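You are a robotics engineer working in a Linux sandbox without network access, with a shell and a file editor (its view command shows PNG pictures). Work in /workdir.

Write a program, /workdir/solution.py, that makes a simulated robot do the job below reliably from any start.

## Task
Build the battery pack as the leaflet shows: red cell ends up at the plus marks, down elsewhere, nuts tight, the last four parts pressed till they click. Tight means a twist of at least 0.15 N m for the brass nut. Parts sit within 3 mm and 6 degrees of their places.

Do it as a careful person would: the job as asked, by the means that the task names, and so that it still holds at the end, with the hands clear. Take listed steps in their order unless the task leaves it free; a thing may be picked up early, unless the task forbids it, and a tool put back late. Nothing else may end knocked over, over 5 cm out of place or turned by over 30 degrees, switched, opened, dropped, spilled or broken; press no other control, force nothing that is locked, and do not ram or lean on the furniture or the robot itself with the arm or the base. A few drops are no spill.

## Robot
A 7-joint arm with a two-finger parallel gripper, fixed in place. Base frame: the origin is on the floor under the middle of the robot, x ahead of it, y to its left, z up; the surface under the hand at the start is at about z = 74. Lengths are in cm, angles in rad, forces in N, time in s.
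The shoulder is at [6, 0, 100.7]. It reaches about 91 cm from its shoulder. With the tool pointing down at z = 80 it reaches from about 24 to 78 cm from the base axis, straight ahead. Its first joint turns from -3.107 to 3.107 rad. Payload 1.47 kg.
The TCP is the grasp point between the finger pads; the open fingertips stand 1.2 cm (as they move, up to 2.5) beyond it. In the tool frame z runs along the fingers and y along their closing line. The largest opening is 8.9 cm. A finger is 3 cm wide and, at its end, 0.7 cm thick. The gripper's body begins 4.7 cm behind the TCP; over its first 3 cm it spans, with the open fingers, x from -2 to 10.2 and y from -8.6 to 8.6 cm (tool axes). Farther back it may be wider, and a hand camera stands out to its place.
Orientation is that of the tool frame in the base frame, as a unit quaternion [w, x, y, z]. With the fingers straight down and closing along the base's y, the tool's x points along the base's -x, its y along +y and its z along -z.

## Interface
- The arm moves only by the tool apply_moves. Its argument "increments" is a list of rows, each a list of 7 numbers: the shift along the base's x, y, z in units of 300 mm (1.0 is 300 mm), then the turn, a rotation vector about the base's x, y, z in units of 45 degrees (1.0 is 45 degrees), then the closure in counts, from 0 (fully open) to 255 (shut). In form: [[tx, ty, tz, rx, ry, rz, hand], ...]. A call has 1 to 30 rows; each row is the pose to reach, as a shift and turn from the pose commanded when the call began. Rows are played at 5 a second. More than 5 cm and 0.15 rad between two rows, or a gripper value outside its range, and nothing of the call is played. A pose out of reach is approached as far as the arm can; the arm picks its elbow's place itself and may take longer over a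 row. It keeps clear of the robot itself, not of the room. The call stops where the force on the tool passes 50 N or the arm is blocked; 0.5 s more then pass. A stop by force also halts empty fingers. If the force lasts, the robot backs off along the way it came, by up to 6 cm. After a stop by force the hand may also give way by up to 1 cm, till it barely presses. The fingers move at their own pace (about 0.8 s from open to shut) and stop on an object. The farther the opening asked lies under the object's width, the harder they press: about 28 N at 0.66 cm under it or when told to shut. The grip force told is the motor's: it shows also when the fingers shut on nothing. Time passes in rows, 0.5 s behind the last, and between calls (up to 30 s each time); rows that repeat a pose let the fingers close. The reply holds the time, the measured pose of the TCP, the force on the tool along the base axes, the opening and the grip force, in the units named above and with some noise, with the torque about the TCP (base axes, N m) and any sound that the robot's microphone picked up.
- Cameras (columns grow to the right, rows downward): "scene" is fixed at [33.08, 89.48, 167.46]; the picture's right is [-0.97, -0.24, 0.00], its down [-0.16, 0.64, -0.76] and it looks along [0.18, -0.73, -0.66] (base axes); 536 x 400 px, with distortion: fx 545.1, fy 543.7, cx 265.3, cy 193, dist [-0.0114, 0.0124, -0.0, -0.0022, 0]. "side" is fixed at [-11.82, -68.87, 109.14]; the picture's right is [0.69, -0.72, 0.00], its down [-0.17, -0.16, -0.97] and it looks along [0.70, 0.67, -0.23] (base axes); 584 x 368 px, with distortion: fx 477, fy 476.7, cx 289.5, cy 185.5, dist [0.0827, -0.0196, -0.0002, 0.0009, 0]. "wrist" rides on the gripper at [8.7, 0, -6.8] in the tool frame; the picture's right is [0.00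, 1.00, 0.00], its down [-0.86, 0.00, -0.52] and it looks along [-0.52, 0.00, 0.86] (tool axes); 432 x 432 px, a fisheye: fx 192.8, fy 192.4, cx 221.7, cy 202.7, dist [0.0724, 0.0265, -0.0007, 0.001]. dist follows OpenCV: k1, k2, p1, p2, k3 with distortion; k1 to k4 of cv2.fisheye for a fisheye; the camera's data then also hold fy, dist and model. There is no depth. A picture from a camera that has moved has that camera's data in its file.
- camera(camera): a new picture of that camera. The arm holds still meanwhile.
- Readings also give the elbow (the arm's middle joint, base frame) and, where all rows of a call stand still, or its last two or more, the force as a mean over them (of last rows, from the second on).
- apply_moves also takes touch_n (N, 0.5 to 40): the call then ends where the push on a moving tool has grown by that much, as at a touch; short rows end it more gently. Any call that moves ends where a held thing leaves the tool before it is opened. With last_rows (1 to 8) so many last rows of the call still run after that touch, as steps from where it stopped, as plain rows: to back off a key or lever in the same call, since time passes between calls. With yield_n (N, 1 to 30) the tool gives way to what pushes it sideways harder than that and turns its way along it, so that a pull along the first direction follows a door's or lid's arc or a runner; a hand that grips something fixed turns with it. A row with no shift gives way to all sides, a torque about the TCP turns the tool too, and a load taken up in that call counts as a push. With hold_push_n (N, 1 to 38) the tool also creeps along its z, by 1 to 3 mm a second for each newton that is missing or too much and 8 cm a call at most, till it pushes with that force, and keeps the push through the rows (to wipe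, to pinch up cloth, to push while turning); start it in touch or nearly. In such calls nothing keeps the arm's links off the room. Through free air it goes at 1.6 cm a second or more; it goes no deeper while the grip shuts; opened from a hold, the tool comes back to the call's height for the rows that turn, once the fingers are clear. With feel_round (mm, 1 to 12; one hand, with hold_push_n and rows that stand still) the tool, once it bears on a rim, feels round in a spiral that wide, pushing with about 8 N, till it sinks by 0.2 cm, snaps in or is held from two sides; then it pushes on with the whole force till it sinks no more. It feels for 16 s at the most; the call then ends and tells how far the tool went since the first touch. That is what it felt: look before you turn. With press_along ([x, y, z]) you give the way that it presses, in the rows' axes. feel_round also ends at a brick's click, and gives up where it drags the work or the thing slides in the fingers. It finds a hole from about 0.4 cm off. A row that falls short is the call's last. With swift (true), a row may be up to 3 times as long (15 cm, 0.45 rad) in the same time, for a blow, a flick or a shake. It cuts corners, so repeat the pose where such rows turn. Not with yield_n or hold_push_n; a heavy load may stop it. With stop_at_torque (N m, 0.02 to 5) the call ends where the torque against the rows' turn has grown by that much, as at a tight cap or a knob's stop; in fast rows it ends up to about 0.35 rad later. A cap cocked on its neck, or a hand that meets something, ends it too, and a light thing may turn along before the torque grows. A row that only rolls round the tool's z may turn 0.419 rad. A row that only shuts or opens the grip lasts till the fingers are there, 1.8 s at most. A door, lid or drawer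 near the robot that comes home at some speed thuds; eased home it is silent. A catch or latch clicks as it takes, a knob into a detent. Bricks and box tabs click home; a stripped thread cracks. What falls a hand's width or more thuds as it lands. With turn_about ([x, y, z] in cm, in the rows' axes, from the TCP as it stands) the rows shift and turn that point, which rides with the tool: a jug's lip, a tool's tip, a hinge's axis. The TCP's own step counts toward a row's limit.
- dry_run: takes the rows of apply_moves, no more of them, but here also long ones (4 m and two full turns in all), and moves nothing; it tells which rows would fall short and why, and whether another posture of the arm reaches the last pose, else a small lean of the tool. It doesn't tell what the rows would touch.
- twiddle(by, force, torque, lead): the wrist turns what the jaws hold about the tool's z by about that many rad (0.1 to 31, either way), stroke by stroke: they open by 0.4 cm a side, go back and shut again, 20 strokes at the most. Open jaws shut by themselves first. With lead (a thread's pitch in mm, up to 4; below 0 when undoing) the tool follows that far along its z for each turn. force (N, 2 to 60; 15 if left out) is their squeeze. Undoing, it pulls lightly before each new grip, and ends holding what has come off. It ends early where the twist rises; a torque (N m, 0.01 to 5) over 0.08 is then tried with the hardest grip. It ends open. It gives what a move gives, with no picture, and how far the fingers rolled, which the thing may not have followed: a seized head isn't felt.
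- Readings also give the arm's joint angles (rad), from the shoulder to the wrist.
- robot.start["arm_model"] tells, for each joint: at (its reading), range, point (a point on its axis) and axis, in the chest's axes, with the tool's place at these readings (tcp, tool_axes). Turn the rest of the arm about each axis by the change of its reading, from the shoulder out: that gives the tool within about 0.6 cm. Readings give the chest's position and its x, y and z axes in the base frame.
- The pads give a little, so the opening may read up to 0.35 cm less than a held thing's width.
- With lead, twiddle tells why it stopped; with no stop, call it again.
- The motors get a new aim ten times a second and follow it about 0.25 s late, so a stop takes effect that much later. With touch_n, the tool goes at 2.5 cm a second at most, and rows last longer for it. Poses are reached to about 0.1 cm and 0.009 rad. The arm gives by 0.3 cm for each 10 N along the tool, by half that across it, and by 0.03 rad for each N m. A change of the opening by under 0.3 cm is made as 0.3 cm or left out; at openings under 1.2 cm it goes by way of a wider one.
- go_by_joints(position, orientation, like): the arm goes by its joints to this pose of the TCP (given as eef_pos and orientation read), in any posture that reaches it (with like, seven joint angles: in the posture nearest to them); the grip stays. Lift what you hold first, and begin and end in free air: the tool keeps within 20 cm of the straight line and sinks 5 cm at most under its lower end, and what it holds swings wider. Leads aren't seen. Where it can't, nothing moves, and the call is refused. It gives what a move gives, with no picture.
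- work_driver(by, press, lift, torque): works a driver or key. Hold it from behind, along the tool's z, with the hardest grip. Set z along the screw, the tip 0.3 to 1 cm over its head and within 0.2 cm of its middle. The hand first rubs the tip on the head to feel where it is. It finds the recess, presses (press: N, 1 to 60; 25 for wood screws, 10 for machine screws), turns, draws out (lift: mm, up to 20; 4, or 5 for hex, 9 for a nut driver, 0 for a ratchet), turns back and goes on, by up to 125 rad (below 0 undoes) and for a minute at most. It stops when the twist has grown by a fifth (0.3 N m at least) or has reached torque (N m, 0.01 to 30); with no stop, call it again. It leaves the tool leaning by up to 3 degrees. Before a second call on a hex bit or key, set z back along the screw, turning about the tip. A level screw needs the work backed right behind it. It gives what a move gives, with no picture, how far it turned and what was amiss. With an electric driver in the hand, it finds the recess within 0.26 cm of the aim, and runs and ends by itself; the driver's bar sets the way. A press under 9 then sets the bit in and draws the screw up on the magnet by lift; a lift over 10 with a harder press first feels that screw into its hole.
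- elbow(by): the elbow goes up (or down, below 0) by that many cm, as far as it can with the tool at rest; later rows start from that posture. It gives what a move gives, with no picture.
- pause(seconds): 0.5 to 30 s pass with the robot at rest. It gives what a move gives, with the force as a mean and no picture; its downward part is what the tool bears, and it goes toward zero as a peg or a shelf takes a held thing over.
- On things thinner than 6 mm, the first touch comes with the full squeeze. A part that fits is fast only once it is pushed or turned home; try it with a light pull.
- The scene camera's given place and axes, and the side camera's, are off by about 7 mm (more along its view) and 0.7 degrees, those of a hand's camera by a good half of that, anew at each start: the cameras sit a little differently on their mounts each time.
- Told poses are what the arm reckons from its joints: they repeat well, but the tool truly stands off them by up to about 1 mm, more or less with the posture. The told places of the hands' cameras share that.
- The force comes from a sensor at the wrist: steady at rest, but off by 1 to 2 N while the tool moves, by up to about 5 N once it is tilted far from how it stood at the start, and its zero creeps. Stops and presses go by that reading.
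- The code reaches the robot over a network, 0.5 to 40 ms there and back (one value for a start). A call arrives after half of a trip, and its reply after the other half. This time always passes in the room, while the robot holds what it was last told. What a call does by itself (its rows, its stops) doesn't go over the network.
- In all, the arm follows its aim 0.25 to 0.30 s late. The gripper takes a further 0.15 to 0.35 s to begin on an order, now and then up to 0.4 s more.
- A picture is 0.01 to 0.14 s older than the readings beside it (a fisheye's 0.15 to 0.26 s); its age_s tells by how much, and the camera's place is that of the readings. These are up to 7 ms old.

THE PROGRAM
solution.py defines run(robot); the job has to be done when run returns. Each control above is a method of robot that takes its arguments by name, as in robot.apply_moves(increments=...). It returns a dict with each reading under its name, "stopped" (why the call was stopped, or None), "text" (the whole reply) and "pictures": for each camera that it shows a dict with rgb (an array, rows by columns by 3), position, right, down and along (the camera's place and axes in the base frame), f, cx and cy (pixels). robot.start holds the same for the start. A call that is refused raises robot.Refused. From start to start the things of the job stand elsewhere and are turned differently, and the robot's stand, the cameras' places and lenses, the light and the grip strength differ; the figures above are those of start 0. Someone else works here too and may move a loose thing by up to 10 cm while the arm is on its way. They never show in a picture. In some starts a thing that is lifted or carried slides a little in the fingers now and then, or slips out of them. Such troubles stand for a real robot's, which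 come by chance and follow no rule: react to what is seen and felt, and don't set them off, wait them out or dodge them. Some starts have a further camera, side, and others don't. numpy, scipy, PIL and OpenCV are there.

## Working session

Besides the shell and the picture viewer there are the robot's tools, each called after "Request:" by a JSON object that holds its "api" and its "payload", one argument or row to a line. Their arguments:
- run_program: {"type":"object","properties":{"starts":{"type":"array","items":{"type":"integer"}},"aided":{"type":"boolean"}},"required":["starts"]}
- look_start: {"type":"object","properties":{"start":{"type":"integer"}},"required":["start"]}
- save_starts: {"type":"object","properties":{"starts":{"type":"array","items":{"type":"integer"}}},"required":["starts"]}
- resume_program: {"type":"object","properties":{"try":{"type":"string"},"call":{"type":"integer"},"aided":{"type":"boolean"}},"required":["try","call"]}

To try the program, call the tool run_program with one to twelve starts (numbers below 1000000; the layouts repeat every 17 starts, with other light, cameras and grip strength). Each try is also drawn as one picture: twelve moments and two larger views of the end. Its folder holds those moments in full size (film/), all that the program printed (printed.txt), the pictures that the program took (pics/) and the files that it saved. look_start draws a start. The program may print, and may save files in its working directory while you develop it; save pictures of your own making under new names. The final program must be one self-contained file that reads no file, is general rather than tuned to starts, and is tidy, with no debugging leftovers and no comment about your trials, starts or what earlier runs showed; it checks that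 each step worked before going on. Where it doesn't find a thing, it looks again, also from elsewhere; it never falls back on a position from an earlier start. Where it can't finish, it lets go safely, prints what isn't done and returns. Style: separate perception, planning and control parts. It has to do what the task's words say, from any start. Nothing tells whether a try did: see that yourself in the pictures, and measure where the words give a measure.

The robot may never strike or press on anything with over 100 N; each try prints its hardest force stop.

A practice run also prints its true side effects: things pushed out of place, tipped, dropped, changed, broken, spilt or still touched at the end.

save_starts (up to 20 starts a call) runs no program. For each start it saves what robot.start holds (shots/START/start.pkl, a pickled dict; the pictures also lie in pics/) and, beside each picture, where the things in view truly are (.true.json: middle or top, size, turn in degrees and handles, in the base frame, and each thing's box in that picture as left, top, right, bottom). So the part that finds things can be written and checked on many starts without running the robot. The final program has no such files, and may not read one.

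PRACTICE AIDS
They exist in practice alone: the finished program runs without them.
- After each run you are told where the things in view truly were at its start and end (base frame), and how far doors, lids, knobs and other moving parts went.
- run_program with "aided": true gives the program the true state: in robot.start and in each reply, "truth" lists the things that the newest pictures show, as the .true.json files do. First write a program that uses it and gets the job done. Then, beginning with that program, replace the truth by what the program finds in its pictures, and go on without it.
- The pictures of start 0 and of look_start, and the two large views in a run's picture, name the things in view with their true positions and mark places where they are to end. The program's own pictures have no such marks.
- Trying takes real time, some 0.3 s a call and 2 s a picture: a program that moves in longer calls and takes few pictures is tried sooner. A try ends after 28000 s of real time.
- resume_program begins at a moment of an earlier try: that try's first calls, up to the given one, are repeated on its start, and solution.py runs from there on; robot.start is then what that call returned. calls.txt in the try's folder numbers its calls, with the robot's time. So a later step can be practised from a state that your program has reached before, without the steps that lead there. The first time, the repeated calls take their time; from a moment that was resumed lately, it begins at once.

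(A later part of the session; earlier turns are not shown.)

Request:
{"api": "run_program", "payload": {
  "starts": [12,16,5,7],
  "aided": true
}}

```text
start 12: the program ran to its end; ended at 2456 s after 1914 calls; force stops 0; side effects: none; picture: runs/023_start12/film.png
truly, at the start (base frame, cm): battery cell middle [30.1, 13.3, 77.2], turned 171.0 degrees; battery cell middle [56.7, 17.3, 77.8], turned 90.0 degrees; battery cell middle [61.9, 10.8, 77.2], turned 66.0 degrees; battery cell middle [56.7, 21.7, 77.8], turned 90.0 degrees; battery cell middle [61.4, 26.1, 77.2], turned 79.0 degrees; battery cell middle [73.5, 4.7, 77.2], turned -81.0 degrees; battery cell middle [69.9, 21.7, 77.8], turned 90.0 degrees; battery cell middle [46.0, 0.5, 77.2], turned -141.0 degrees; battery cell middle [65.5, 17.3, 77.8], turned 90.0 degrees; battery cell middle [61.1, 21.7, 77.8], turned 90.0 degrees; contact plate middle [64.0, -19.9, 76.3], turned -99.0 degrees; brass nut middle [70.0, 9.1, 74.7], turned 82.0 degrees; brass nut middle [66.6, 0.6, 74.7], turned 73.0 degrees; circuit board middle [71.7, -24.0, 76.2], turned 77.0 degrees; pack case middle [53.1, -28.6, 79.0], turned -93.0 degrees; blade fuse middle [64.9, 36.1, 74.4], turned -46.0 degrees
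truly, at the end (base frame, cm): battery cell middle [30.1, 13.3, 77.2], turned 171.0 degrees; battery cell middle [58.8, 0.4, 78.5], turned -31.0 degrees; battery cell middle [58.9, -1.9, 78.5], turned -77.0 degrees; battery cell middle [55.7, 22.1, 77.8], turned 101.0 degrees; battery cell middle [61.4, 26.1, 77.2], turned 79.0 degrees; battery cell middle [73.5, 4.7, 77.2], turned -80.0 degrees; battery cell middle [69.0, 21.9, 77.8], turned 89.0 degrees; battery cell middle [58.9, 2.8, 78.5], turned -78.0 degrees; battery cell middle [69.8, 6.4, 74.9], turned -137.0 degrees; battery cell middle [60.1, 22.0, 77.8], turned 90.0 degrees; contact plate middle [64.0, -19.9, 76.3], turned -99.0 degrees; brass nut middle [70.0, 9.2, 74.7], turned 81.0 degrees; brass nut middle [66.6, 0.5, 74.7], turned 73.0 degrees; circuit board middle [71.7, -24.0, 76.2], turned 77.0 degrees; pack case middle [53.1, -28.6, 79.0], turned -93.0 degrees; blade fuse middle [64.9, 36.1, 74.4], turned -46.0 degrees
While placing cell 2 of the back row: the part does not go in
While placing cell 2 of the back row: the part does not go in
While placing cell 2 of the back row: the part does not go in
While placing cell 3 of the back row: the part does not go in
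While placing cell 4 of the back row: stopped in row 18: the held thing left the tool; the commanded pose is now the measured one
While placing cell 4 of the back row: the part does not go in
While placing cell 4 of the back row: the part does not go in
While placing cell 4 of the back row: the part does not go in
While placing cell 4 of the back row: the part does not go in
While placing cell 4 of the back row: the part does not go in
While placing cell 4 of the back row: the part does not go in
While placing cell 4 of the back row: the part does not go in
While placing cell 4 of the back row: the part does not go in
Stopped: cell 4 of the back row could not be placed. Not done: placing cell 4 of the back row, placing cell 5 of the back row, pla

start 16: the program ran to its end; ended at 1646 s after 1278 calls; force stops 0; side effects: none; picture: runs/023_start16/film.png
truly, at the start (base frame, cm): battery cell middle [36.2, 3.8, 77.2], turned 73.0 degrees; battery cell middle [61.7, 12.3, 77.8], turned 90.0 degrees; battery cell middle [65.6, 8.7, 77.2], turned 124.0 degrees; battery cell middle [61.7, 16.7, 77.8], turned 90.0 degrees; battery cell middle [70.5, 16.7, 77.8], turned 90.0 degrees; battery cell middle [71.9, 6.3, 77.2], turned -144.0 degrees; battery cell middle [74.9, 16.7, 77.8], turned 90.0 degrees; battery cell middle [45.9, 12.5, 77.2], turned -115.0 degrees; battery cell middle [70.5, 12.3, 77.8], turned 90.0 degrees; battery cell middle [63.6, 28.0, 77.2], turned -95.0 degrees; contact plate middle [49.3, -25.6, 74.8], turned -99.0 degrees; brass nut middle [69.4, -1.3, 74.7], turned 151.0 degrees; brass nut middle [75.8, -2.7, 74.7], turned -84.0 degrees; circuit board middle [68.7, -36.3, 75.8], turned 73.0 degrees; pack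 case middle [59.7, -38.5, 77.0], turned 91.0 degrees; blade fuse middle [45.2, -11.5, 74.4], turned 113.0 degrees
truly, at the end (base frame, cm): battery cell middle [36.2, 3.8, 77.2], turned 73.0 degrees; battery cell middle [60.1, 13.4, 77.8], turned 91.0 degrees; battery cell middle [64.0, -2.3, 78.5], turned -53.0 degrees; battery cell middle [60.5, 17.7, 77.8], turned 86.0 degrees; battery cell middle [69.2, 17.1, 77.8], turned 86.0 degrees; battery cell middle [71.9, 6.3, 77.2], turned -144.0 degrees; battery cell middle [73.6, 16.8, 77.8], turned 86.0 degrees; battery cell middle [45.9, 12.5, 77.2], turned -115.0 degrees; battery cell middle [68.9, 12.7, 77.8], turned 86.0 degrees; battery cell middle [63.6, 28.0, 77.2], turned -95.0 degrees; contact plate middle [49.3, -25.6, 74.8], turned -99.0 degrees; brass nut middle [69.4, -1.3, 74.7], turned 151.0 degrees; brass nut middle [75.8, -2.7, 74.7], turned -84.0 degrees; circuit board middle [68.7, -36.3, 75.8], turned 73.0 degrees; pack case middle [59.7, -38.5, 77.0], turned 91.0 degrees; blade fuse middle [45.2, -11.5, 74.4], turned 113.0 degrees
While placing cell 2 of the back row: the part does not go in
While placing cell 2 of the back row: the part does not go in
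While placing cell 2 of the back row: the part does not go in
While placing cell 2 of the back row: the part does not go in
While placing cell 2 of the back row: the part does not go in
While placing cell 2 of the back row: the part does not go in
While placing cell 2 of the back row: the part does not go in
While placing cell 2 of the back row: the part does not go in
While placing cell 2 of the back row: the part does not go in
Stopped: cell 2 of the back row could not be placed. Not done: placing cell 2 of the back row, placing cell 3 of the back row, pla

start 5: the program ran to its end; ended at 1912 s after 1428 calls; force stops 0; side effects: none; picture: runs/023_start5/film.png
truly, at the start (base frame, cm): battery cell middle [44.1, 7.9, 77.2], turned -36.0 degrees; battery cell middle [56.7, 17.3, 77.8], turned 90.0 degrees; battery cell middle [62.5, 13.4, 77.2], turned -63.0 degrees; battery cell middle [56.7, 21.7, 77.8], turned 90.0 degrees; battery cell middle [66.0, 32.9, 77.2], turned 137.0 degrees; battery cell middle [74.0, 10.0, 77.2], turned -164.0 degrees; battery cell middle [69.9, 21.7, 77.8], turned 90.0 degrees; battery cell middle [48.9, 6.1, 77.2], turned 81.0 degrees; battery cell middle [65.5, 17.3, 77.8], turned 90.0 degrees; battery cell middle [61.1, 21.7, 77.8], turned 90.0 degrees; contact plate middle [47.4, -6.4, 75.3], turned -114.0 degrees; brass nut middle [68.3, 8.0, 74.7], turned 113.0 degrees; brass nut middle [68.6, -11.5, 74.7], turned 96.0 degrees; circuit board middle [80.7, -30.7, 75.0], turned 46.0 degrees; pack case middle [44.0, -22.3, 77.0], turned 9.0 degrees; blade fuse middle [74.7, -14.2, 74.4], turned 82.0 degrees
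truly, at the end (base frame, cm): battery cell middle [44.1, 7.9, 77.2], turned -36.0 degrees; battery cell middle [56.1, 17.4, 77.8], turned 90.0 degrees; battery cell middle [62.6, 13.4, 77.2], turned -62.0 degrees; battery cell middle [56.2, 21.8, 77.8], turned 90.0 degrees; battery cell middle [66.0, 32.9, 77.2], turned 137.0 degrees; battery cell middle [74.0, 10.0, 77.2], turned -164.0 degrees; battery cell middle [69.4, 21.7, 77.8], turned 90.0 degrees; battery cell middle [59.0, 2.7, 78.5], turned -77.0 degrees; battery cell middle [64.9, 17.5, 77.8], turned 100.0 degrees; battery cell middle [60.6, 21.8, 77.8], turned 90.0 degrees; contact plate middle [47.4, -6.4, 75.3], turned -114.0 degrees; brass nut middle [68.3, 8.0, 74.7], turned 113.0 degrees; brass nut middle [68.6, -11.5, 74.7], turned 96.0 degrees; circuit board middle [80.7, -30.7, 75.0], turned 46.0 degrees; pack case middle [44.0, -22.3, 77.0], turned 9.0 degrees; blade fuse middle [74.7, -14.2, 74.4], turned 82.0 degrees
While placing cell 1 of the back row: the part does not go in
While placing cell 2 of the back row: the part does not go in
While placing cell 2 of the back row: the part does not go in
While placing cell 2 of the back row: the part does not go in
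While placing cell 2 of the back row: the part does not go in
While placing cell 2 of the back row: the part does not go in
While placing cell 2 of the back row: the part does not go in
While placing cell 2 of the back row: the part does not go in
While placing cell 2 of the back row: the part does not go in
While placing cell 2 of the back row: the part does not go in
Stopped: cell 2 of the back row could not be placed. Not done: placing cell 2 of the back row, placing cell 3 of the back row, pla

start 7: the program ran to its end; ended at 1387 s after 1024 calls; force stops 1, the hardest at 50 N; side effects: none; picture: runs/023_start7/film.png
truly, at the start (base frame, cm): battery cell middle [42.1, 41.6, 77.2], turned -94.0 degrees; battery cell middle [56.7, 32.3, 77.8], turned 90.0 degrees; battery cell middle [73.8, 24.7, 77.2], turned -55.0 degrees; battery cell middle [56.7, 36.7, 77.8], turned 90.0 degrees; battery cell middle [54.2, 43.1, 77.2], turned -136.0 degrees; battery cell middle [68.3, 26.0, 77.2], turned -41.0 degrees; battery cell middle [69.9, 36.7, 77.8], turned 90.0 degrees; battery cell middle [41.8, 26.4, 77.2], turned 162.0 degrees; battery cell middle [65.5, 32.3, 77.8], turned 90.0 degrees; battery cell middle [69.0, 42.5, 77.2], turned 13.0 degrees; contact plate middle [59.9, -16.5, 75.2], turned 71.0 degrees; brass nut middle [60.3, 26.4, 74.7], turned -106.0 degrees; brass nut middle [64.9, 17.9, 74.7], turned -177.0 degrees; circuit board middle [74.1, -20.7, 75.8], turned 29.0 degrees; pack case middle [45.5, -8.3, 77.0], turned 86.0 degrees; blade fuse middle [76.0, 4.5, 74.4], turned 36.0 degrees
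truly, at the end (base frame, cm): battery cell middle [42.1, 41.6, 77.2], turned -94.0 degrees; battery cell middle [56.7, 32.3, 77.8], turned 90.0 degrees; battery cell middle [74.0, 24.7, 77.2], turned -61.0 degrees; battery cell middle [56.7, 36.7, 77.8], turned 90.0 degrees; battery cell middle [54.2, 43.1, 77.2], turned -136.0 degrees; battery cell middle [74.4, 20.8, 74.9], turned 47.0 degrees; battery cell middle [69.9, 36.7, 77.8], turned 90.0 degrees; battery cell middle [41.8, 26.4, 77.2], turned 162.0 degrees; battery cell middle [65.5, 32.3, 77.8], turned 90.0 degrees; battery cell middle [69.0, 42.5, 77.2], turned 13.0 degrees; contact plate middle [59.9, -16.5, 75.2], turned 71.0 degrees; brass nut middle [60.3, 26.4, 74.7], turned -106.0 degrees; brass nut middle [64.9, 17.9, 74.7], turned -177.0 degrees; circuit board middle [74.1, -20.7, 75.8], turned 29.0 degrees; pack case middle [45.5, -8.3, 77.0], turned 86.0 degrees; blade fuse middle [76.0, 4.5, 74.4], turned 36.0 degrees
While placing cell 1 of the back row: the part does not go in
While placing cell 1 of the back row: stopped in row 1: the force on the tool passed its limit at 50 N (the readings are from afte
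While placing cell 1 of the back row: stopped in row 4: the held thing left the tool; the commanded pose is now the measured one
While placing cell 1 of the back row: the part does not go in
While placing cell 1 of the back row: the part does not go in
While placing cell 1 of the back row: the part does not go in
While placing cell 1 of the back row: the part does not go in
While placing cell 1 of the back row: the part does not go in
While placing cell 1 of the back row: the part does not go in
Stopped: cell 1 of the back row could not be placed. Not done: placing cell 1 of the back row, placing cell 2 of the back row, pla
```

```bash
cd /workdir && ls && wc -l src/*.py dev/tail.py && ls runs | tail -8
```

```text
dev
pics
runs
shots
solution.py
src
start0
  229 src/00_head.py
  163 src/10_kit.py
  253 src/20_vision.py
  266 src/30_find.py
  100 src/35_scene.py
   90 src/40_plan.py
  181 src/45_grasp.py
  112 src/50_arm.py
  205 src/60_hand.py
  146 src/70_job.py
   74 dev/tail.py
 1819 total
022_start6
022_start7
022_start8
022_start9
023_start12
023_start16
023_start5
023_start7
```

```bash
cd /workdir && cat runs/023_start12/log.txt | cut -c1-220 | head -150
```

```text
  73 #20 survey case69 plat99 boar85 cap95 fuse92 cell91 cell87 cell85 cell79 cell79 cell75 cell72 cell69 cell69 cell59 nut94 nut87 holder [57.58 -1.9  73.86] real 104
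 117 #23   seen cell [46.01  0.52 77.09] t0 err[ 0.01  0.02 -0.11] dt0 s0.85
 117 #23 transfer cell c0.3 w1.8 tilt 0/0 to [58.88  2.8  79.66] real 131
 133 #25   hand d[ 0.01 -0.   -0.09  0.   -0.02  0.  ] s0.78 n57 t1 err[ 0.03  0.05 -0.02] dt1 w 1.8
 140 #26   hand d[ 0.04 -0.   -0.03  0.    0.01  0.  ] s0.81 n57 t0 err[-0.02  0.07 -0.09] dt0 w 1.8
 167 #26   in probes 5 [-0.14  0.04 -0.09] [ 3.1 -0.4  0.7]
 183 #29   seen cell [58.88  2.78 78.45] t0 err[-0.02 -0.02 -0.05] dt0 s0.81
 198 #32   seen cell [56.67 17.34 77.8 ] t180 err[-0.03  0.04 -0.  ] dt-0 s0.64
 198 #32 transfer cell c0.5 w1.8 tilt 0/0 to [58.87  0.45 79.66] real 190
 214 #34   hand d[-0.04 -0.   -0.04 -0.   -0.01 -0.  ] s0.67 n102 t179 err[-0.07  0.03  0.04] dt-1 w 1.85
 221 #35   hand d[-0.01 -0.    0.09 -0.    0.02  0.  ] s0.79 n104 t179 err[-0.1   0.03 -0.07] dt-1 w 1.85
 322 #36   hand d[ 0.02 -0.    0.04 -0.    0.02  0.  ] s0.81 n71 t180 err[-0.03  0.04  0.  ] dt-0 w 1.8
 327 #36   in probes 1 [0.02 0.02 0.  ] [-1.   0.4  1.8]
 329 #36 PRINT While placing cell 2 of the back row: the part does not go in
 345 #39   seen cell [56.71 17.35 77.79] t180 err[ 0.01  0.05 -0.01] dt-0 s0.65
 359 #42   seen cell [56.71 17.36 77.8 ] t180 err[ 0.01  0.06 -0.  ] dt-0 s0.66
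 359 #42 transfer cell c0.5 w1.8 tilt 0/0 to [58.87  0.45 79.66] real 306
 376 #44   hand d[-0.05  0.   -0.09  0.   -0.03  0.  ] s0.58 n74 t179 err[-0.05  0.04 -0.04] dt-1 w 1.8
 382 #45   hand d[ 0.02 -0.    0.11 -0.    0.04  0.  ] s0.73 n75 t179 err[-0.09 -0.04 -0.07] dt-1 w 1.8
 384 #46   hand d[-0.01 -0.    0.02  0.    0.01 -0.  ] s0.82 n75 t179 err[-0.07 -0.04 -0.12] dt1 w 1.8
 485 #47   hand d[ 0.02 -0.    0.1   0.    0.03  0.  ] s0.85 n75 t180 err[-0.04 -0.   -0.08] dt-0 w 1.8
 487 #48   hand d[ 0.03 -0.    0.09 -0.    0.04  0.  ] s0.79 n79 t179 err[-0.03  0.08 -0.18] dt1 w 1.8
 489 #49   hand d[-0.04 -0.   -0.07  0.   -0.03  0.  ] s0.87 n76 t177 err[-0.04  0.03 -0.15] dt1 w 1.8
 492 #49   in probes 1 [ 0.01  0.02 -0.11] [ 0.   0.3 -0.6]
 494 #49 PRINT While placing cell 2 of the back row: the part does not go in
 511 #52   seen cell [56.57 17.33 77.82] t180 err[-0.03  0.03  0.02] dt-0 s0.68
 525 #55   seen cell [56.6  17.38 77.79] t179 err[-0.    0.08 -0.01] dt-1 s0.66
 525 #55 transfer cell c0.5 w1.8 tilt 1/0 to [58.87  0.45 79.66] real 433
 542 #57   hand d[-0.05 -0.   -0.05 -0.   -0.02 -0.  ] s0.59 n98 t179 err[-0.01  0.02 -0.08] dt0 w 1.85
 550 #58   hand d[-0.02  0.    0.07  0.    0.01  0.  ] s0.74 n101 t180 err[ 0.03  0.02 -0.06] dt1 w 1.85
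 647 #59   hand d[-0.    0.    0.08  0.    0.02 -0.  ] s0.81 n101 t178 err[-0.07  0.06 -0.06] dt-1 w 1.85
 651 #59   in probes 1 [ 0.05  0.04 -0.01] [-0.5  0.2  1.6]
 653 #59 PRINT While placing cell 2 of the back row: the part does not go in
 669 #62   seen cell [56.56 17.49 77.78] t179 err[-0.04  0.09 -0.02] dt-1 s0.67
 682 #65   seen cell [56.56 17.49 77.78] t179 err[-0.04  0.09 -0.02] dt-1 s0.67
 682 #65 transfer cell c0.5 w1.8 tilt 1/0 to [58.87  0.45 79.66] real 542
 700 #67   hand d[-0.06  0.   -0.11 -0.   -0.02 -0.  ] s0.57 n99 t179 err[-0.09  0.03 -0.03] dt-1 w 1.85
 710 #68   hand d[ 0.02  0.    0.1   0.    0.03 -0.  ] s0.77 n101 t179 err[-0.01 -0.01 -0.07] dt-1 w 1.85
 711 #69   hand d[ 0. -0. -0.  0. -0. -0.] s0.79 n99 t179 err[-0.02  0.01 -0.11] dt1 w 1.85
 741 #69   in probes 6 [-0.04 -0.17 -0.16] [ 0.8  0.  -0.7]
 757 #72   seen cell [58.86  0.44 78.51] t180 err[-0.04  0.04  0.01] dt-0 s0.66
 770 #75   seen cell [61.91 10.89 77.09] t0 err[ 0.01  0.09 -0.11] dt0 s0.85
 770 #75 transfer cell c0.5 w1.8 tilt 0/0 to [58.84 -1.88 79.66] real 599
 786 #77   hand d[-0.02  0.   -0.04 -0.   -0.01 -0.  ] s0.80 n52 t1 err[-0.02  0.07 -0.17] dt1 w 1.8
 794 #78   hand d[ 0.    0.    0.   -0.    0.01 -0.  ] s0.66 n52 t1 err[-0.05  0.01 -0.08] dt1 w 1.8
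 894 #79   hand d[-0.01 -0.    0.    0.   -0.    0.  ] s0.86 n52 t1 err[-0.09  0.02 -0.18] dt1 w 1.8
 897 #79   in probes 1 [ 0.04 -0.01  0.  ] [-0.3  0.3  2.1]
 900 #79 PRINT While placing cell 3 of the back row: the part does not go in
 916 #82   seen cell [61.92 10.89 77.09] t0 err[ 0.02 -0.01 -0.11] dt0 s0.85
 930 #85   seen cell [61.94 10.89 77.09] t0 err[ 0.04 -0.01 -0.11] dt0 s0.86
 930 #85 transfer cell c0.5 w1.8 tilt 0/0 to [58.84 -1.88 79.66] real 708
 946 #87   hand d[-0.03  0.   -0.08 -0.   -0.01 -0.  ] s0.80 n52 t1 err[-0.    0.03 -0.13] dt1 w 1.8
 957 #88   hand d[-0.    0.    0.03 -0.    0.01 -0.  ] s0.81 n52 t0 err[-0.01 -0.03 -0.09] dt0 w 1.8
 992 #88   in probes 6 [-0.03 -0.13 -0.1 ] [-0.3  0.6 -0.6]
1008 #91   seen cell [58.84 -1.97 78.45] t0 err[-0.06  0.03 -0.05] dt0 s0.81
1022 #94   seen cell [65.38 17.36 77.79] t180 err[-0.02  0.06 -0.01] dt-0 s0.70
1022 #94 transfer cell c0.5 w1.8 tilt 0/0 to [58.83 -4.23 79.66] real 771
1037 #96   hand d[-0.01 -0.   -0.17 -0.   -0.   -0.  ] s0.44 n76 t180 err[-0.04  0.07  0.04] dt-0 w 1.85
1047 #97   hand d[ 0.04 -0.    0.13  0.    0.    0.  ] s0.63 n78 t180 err[-0.1   0.01 -0.07] dt-0 w 1.85
1140 #97   EVENT thud stopped in row 18: the held thing left the tool; the commanded pose is now the measured one [65.03 12.33 91.31] [-0.1  0.3 -0.1] 0.0
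1142 #97 PRINT While placing cell 4 of the back row: stopped in row 18: the held thing left the tool; the commanded pose is now the measured one
1157 #100   NEW cell [69.78  6.47 74.74] t90 err[-0.02  0.07 -0.16] dt-0 s0.94
1177 #103   seen cell [56.57 21.8  77.78] t179 err[-0.03 -0.   -0.02] dt-1 s0.74
1177 #103 transfer cell c0.5 w1.8 tilt 1/0 to [58.83 -4.23 79.66] real 877
1194 #105   hand d[-0.01 -0.   -0.13 -0.   -0.01 -0.  ] s0.40 n78 t179 err[-0.04  0.03  0.14] dt-1 w 1.85
1203 #106   hand d[ 0.03  0.    0.14  0.    0.02 -0.  ] s0.34 n78 t180 err[-0.03  0.12  0.04] dt-0 w 1.85
1205 #107   hand d[-0.01  0.    0.03  0.    0.   -0.  ] s0.34 n79 t180 err[-0.11 -0.02  0.03] dt1 w 1.85
1303 #108   hand d[ 0.03 -0.    0.21  0.   -0.01  0.  ] s0.58 n78 t179 err[ 0.01  0.03 -0.04] dt-0 w 1.85
1305 #109   hand d[-0.   -0.    0.    0.    0.02 -0.  ] s0.67 n78 t179 err[-0.03  0.07 -0.04] dt-0 w 1.85
1308 #109   in probes 1 [ 0.05 -0.05 -0.09] [-0.5  0.5  0.7]
1310 #109 PRINT While placing cell 4 of the back row: the part does not go in
1327 #112   seen cell [56.56 21.82 77.76] t179 err[-0.04  0.02 -0.04] dt-1 s0.68
1340 #115   seen cell [56.55 21.81 77.77] t179 err[-0.05  0.01 -0.03] dt-1 s0.67
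1340 #115 transfer cell c0.5 w1.8 tilt 1/0 to [58.83 -4.23 79.66] real 987
1357 #117   hand d[-0.03 -0.   -0.21 -0.   -0.01  0.  ] s0.41 n78 t179 err[-0.08  0.06  0.05] dt-1 w 1.85
1366 #118   hand d[ 0.02  0.    0.1   0.    0.02 -0.  ] s0.35 n78 t179 err[-0.01  0.06 -0.04] dt-1 w 1.85
1463 #119   hand d[ 0.03 -0.    0.15  0.    0.01 -0.  ] s0.61 n55 t179 err[ 0.02  0.03 -0.08] dt0 w 1.8
1465 #120   hand d[-0. -0. -0.  0. -0. -0.] s0.54 n55 t179 err[-0.02  0.05 -0.07] dt-0 w 1.8
1468 #120   in probes 1 [ 0.05  0.05 -0.11] [-0.2  0.6 -0.6]
1471 #120 PRINT While placing cell 4 of the back row: the part does not go in
1487 #123   seen cell [56.52 21.9  77.77] t179 err[-0.08  0.1  -0.03] dt-1 s0.68
1500 #126   seen cell [56.54 21.91 77.77] t179 err[-0.06  0.11 -0.03] dt-1 s0.69
1500 #126 transfer cell c0.5 w1.8 tilt 1/0 to [58.83 -4.23 79.66] real 1099
1515 #128   hand d[-0.05 -0.   -0.26  0.   -0.02  0.  ] s0.32 n53 t179 err[0.02 0.01 0.11] dt-1 w 1.8
1524 #129   hand d[ 0.04 -0.    0.13  0.    0.02 -0.  ] s0.36 n54 t180 err[0.02 0.13 0.03] dt-0 w 1.8
1526 #130   hand d[ 0.   -0.   -0.02  0.   -0.    0.  ] s0.43 n54 t179 err[-0.02  0.05  0.04] dt0 w 1.8
1622 #131   hand d[ 0.03 -0.    0.16  0.    0.01  0.  ] s0.58 n53 t179 err[ 0.09  0.09 -0.  ] dt0 w 1.8
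1624 #132   hand d[-0.   -0.   -0.02  0.    0.03 -0.  ] s0.59 n54 t179 err[0.05 0.1  0.05] dt-0 w 1.8
1628 #132   in probes 1 [-0.    0.02 -0.08] [-0.3  0.6 -0.5]
1630 #132 PRINT While placing cell 4 of the back row: the part does not go in
1646 #135   seen cell [56.38 21.97 77.78] t179 err[-0.02  0.07 -0.02] dt-1 s0.69
1660 #138   seen cell [56.39 21.97 77.77] t179 err[-0.01  0.07 -0.03] dt-1 s0.70
1660 #138 transfer cell c0.5 w1.8 tilt 1/0 to [58.83 -4.23 79.66] real 1212
1675 #140   hand d[-0.03 -0.   -0.17  0.   -0.01  0.  ] s0.32 n54 t179 err[-0.03  0.06  0.05] dt-1 w 1.8
1684 #141   hand d[ 0.04 -0.    0.13  0.    0.01  0.  ] s0.38 n54 t180 err[ 0.02  0.06 -0.04] dt-0 w 1.8
1783 #142   hand d[ 0.03 -0.    0.16  0.   -0.01  0.  ] s0.58 n54 t179 err[-0.01  0.06 -0.11] dt-0 w 1.8
1785 #143   hand d[ 0.01 -0.   -0.06  0.    0.06 -0.  ] s0.61 n56 t177 err[ 0.03 -0.01  0.01] dt-2 w 1.8
1787 #144   hand d[-0.01 -0.   -0.07  0.    0.05 -0.  ] s0.61 n56 t177 err[-0.01  0.08  0.04] dt0 w 1.8
1791 #144   in probes 1 [0.01 0.   0.05] [-0.2  0.8  0.6]
1793 #144 PRINT While placing cell 4 of the back row: the part does not go in
1810 #147   seen cell [56.02 21.97 77.77] t179 err[-0.08  0.07 -0.03] dt-1 s0.70
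1823 #150   seen cell [56.03 21.94 77.78] t179 err[-0.07  0.04 -0.02] dt-1 s0.69
1823 #150 transfer cell c0.5 w1.8 tilt 1/0 to [58.83 -4.23 79.66] real 1325
1839 #152   hand d[-0.01 -0.   -0.12  0.   -0.    0.  ] s0.33 n53 t179 err[-0.09  0.04 -0.  ] dt-1 w 1.8
1846 #153   hand d[ 0.02  0.    0.13 -0.    0.01  0.  ] s0.76 n55 t179 err[ 0.01  0.05 -0.07] dt-1 w 1.8
1848 #154   hand d[-0.01  0.    0.01 -0.    0.    0.  ] s0.73 n55 t180 err[-0.03 -0.03 -0.09] dt1 w 1.8
1953 #155   hand d[ 0.03 -0.    0.1   0.    0.04 -0.  ] s0.61 n54 t178 err[-0.01  0.05 -0.04] dt-1 w 1.8
1955 #156   hand d[-0.01 -0.   -0.01 -0.    0.03  0.  ] s0.64 n55 t178 err[-0.03 -0.01 -0.01] dt0 w 1.8
1960 #156   in probes 1 [-0.02 -0.02 -0.06] [0.5 1.1 0.1]
1962 #156 PRINT While placing cell 4 of the back row: the part does not go in
1978 #159   seen cell [55.89 21.94 77.78] t179 err[-0.01  0.04 -0.02] dt-1 s0.69
1992 #162   seen cell [55.9  21.94 77.78] t180 err[ 0.    0.04 -0.02] dt-0 s0.72
1992 #162 transfer cell c0.5 w1.8 tilt 0/0 to [58.83 -4.23 79.66] real 1454
2007 #164   hand d[ 0.01 -0.   -0.05  0.    0.01 -0.  ] s0.41 n73 t180 err[0.01 0.06 0.13] dt-0 w 1.85
2014 #165   hand d[ 0.01  0.    0.09  0.   -0.   -0.  ] s0.69 n74 t180 err[0.03 0.09 0.04] dt-0 w 1.85
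2102 #166   hand d[ 0.03 -0.    0.1   0.   -0.01  0.  ] s0.64 n73 t180 err[ 0.06  0.07 -0.04] dt1 w 1.85
2105 #166   in probes 1 [0.09 0.   0.11] [0.4 1.1 0.2]
2108 #166 PRINT While placing cell 4 of the back row: the part does not go in
2124 #169   seen cell [55.84 21.95 77.78] t179 err[-0.06  0.05 -0.02] dt-1 s0.71
2137 #172   seen cell [55.85 21.94 77.77] t179 err[-0.05  0.04 -0.03] dt-1 s0.68
2137 #172 transfer cell c0.5 w1.8 tilt 1/0 to [58.83 -4.23 79.66] real 1561
2153 #174   hand d[-0.01 -0.   -0.13  0.   -0.    0.  ] s0.36 n54 t179 err[-0.09  0.07  0.01] dt-1 w 1.8
2161 #175   hand d[ 0.02  0.    0.11 -0.    0.01  0.  ] s0.68 n54 t180 err[ 0.    0.05 -0.06] dt-0 w 1.8
2262 #176   hand d[ 0.05 -0.    0.22  0.   -0.    0.  ] s0.63 n55 t179 err[ 0.02  0.09 -0.02] dt-0 w 1.8
2264 #177   hand d[ 0.01 -0.   -0.01  0.    0.03 -0.  ] s0.68 n56 t178 err[ 0.03  0.08 -0.02] dt-1 w 1.8
2268 #177   in probes 1 [-0.01  0.03 -0.01] [0.3 1.  0.4]
2270 #177 PRINT While placing cell 4 of the back row: the part does not go in
2286 #180   seen cell [55.73 22.1  77.78] t179 err[-0.07  0.1  -0.02] dt-1 s0.69
2301 #183   seen cell [55.75 22.09 77.8 ] t179 err[-0.05  0.09  0.  ] dt-1 s0.72
2301 #183 transfer cell c0.5 w1.8 tilt 1/0 to [58.83 -4.23 79.66] real 1687
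2316 #185   hand d[-0.03  0.   -0.14 -0.   -0.01 -0.  ] s0.32 n52 t179 err[-0.07  0.05  0.03] dt-0 w 1.8
2323 #186   hand d[ 0.05  0.    0.21 -0.    0.02  0.  ] s0.71 n54 t179 err[ 0.04  0.03 -0.05] dt-1 w 1.8
2325 #187   hand d[-0.    0.    0.02 -0.    0.    0.  ] s0.71 n54 t179 err[-0.    0.04 -0.06] dt1 w 1.8
2427 #188   hand d[ 0.03 -0.    0.11  0.    0.02 -0.  ] s0.40 n54 t179 err[-0.07  0.05  0.38] dt-0 w 1.8
2428 #189   hand d[ 0.06 -0.    0.31  0.   -0.01  0.  ] s0.69 n62 t178 err[0.06 0.01 0.02] dt-1 w 1.8
2430 #190   hand d[ 0.01 -0.    0.06  0.    0.02 -0.  ] s0.71 n63 t179 err[ 0.02  0.11 -0.05] dt-0 w 1.8
2433 #190   in probes 1 [-0.    0.02 -0.05] [-0.2  0.6  0.2]
2436 #190 PRINT While placing cell 4 of the back row: the part does not go in
2452 #193   seen cell [55.63 22.17 77.78] t179 err[-0.07  0.07 -0.02] dt-1 s0.70
2452 #193 PRINT Stopped: cell 4 of the back row could not be placed. Not done: placing cell 4 of the back row, placing cell 5 of the back row, placing cell 1 of the front row, placing cell 2 of the front row, placing cel
2456 #193 END real 1799
```

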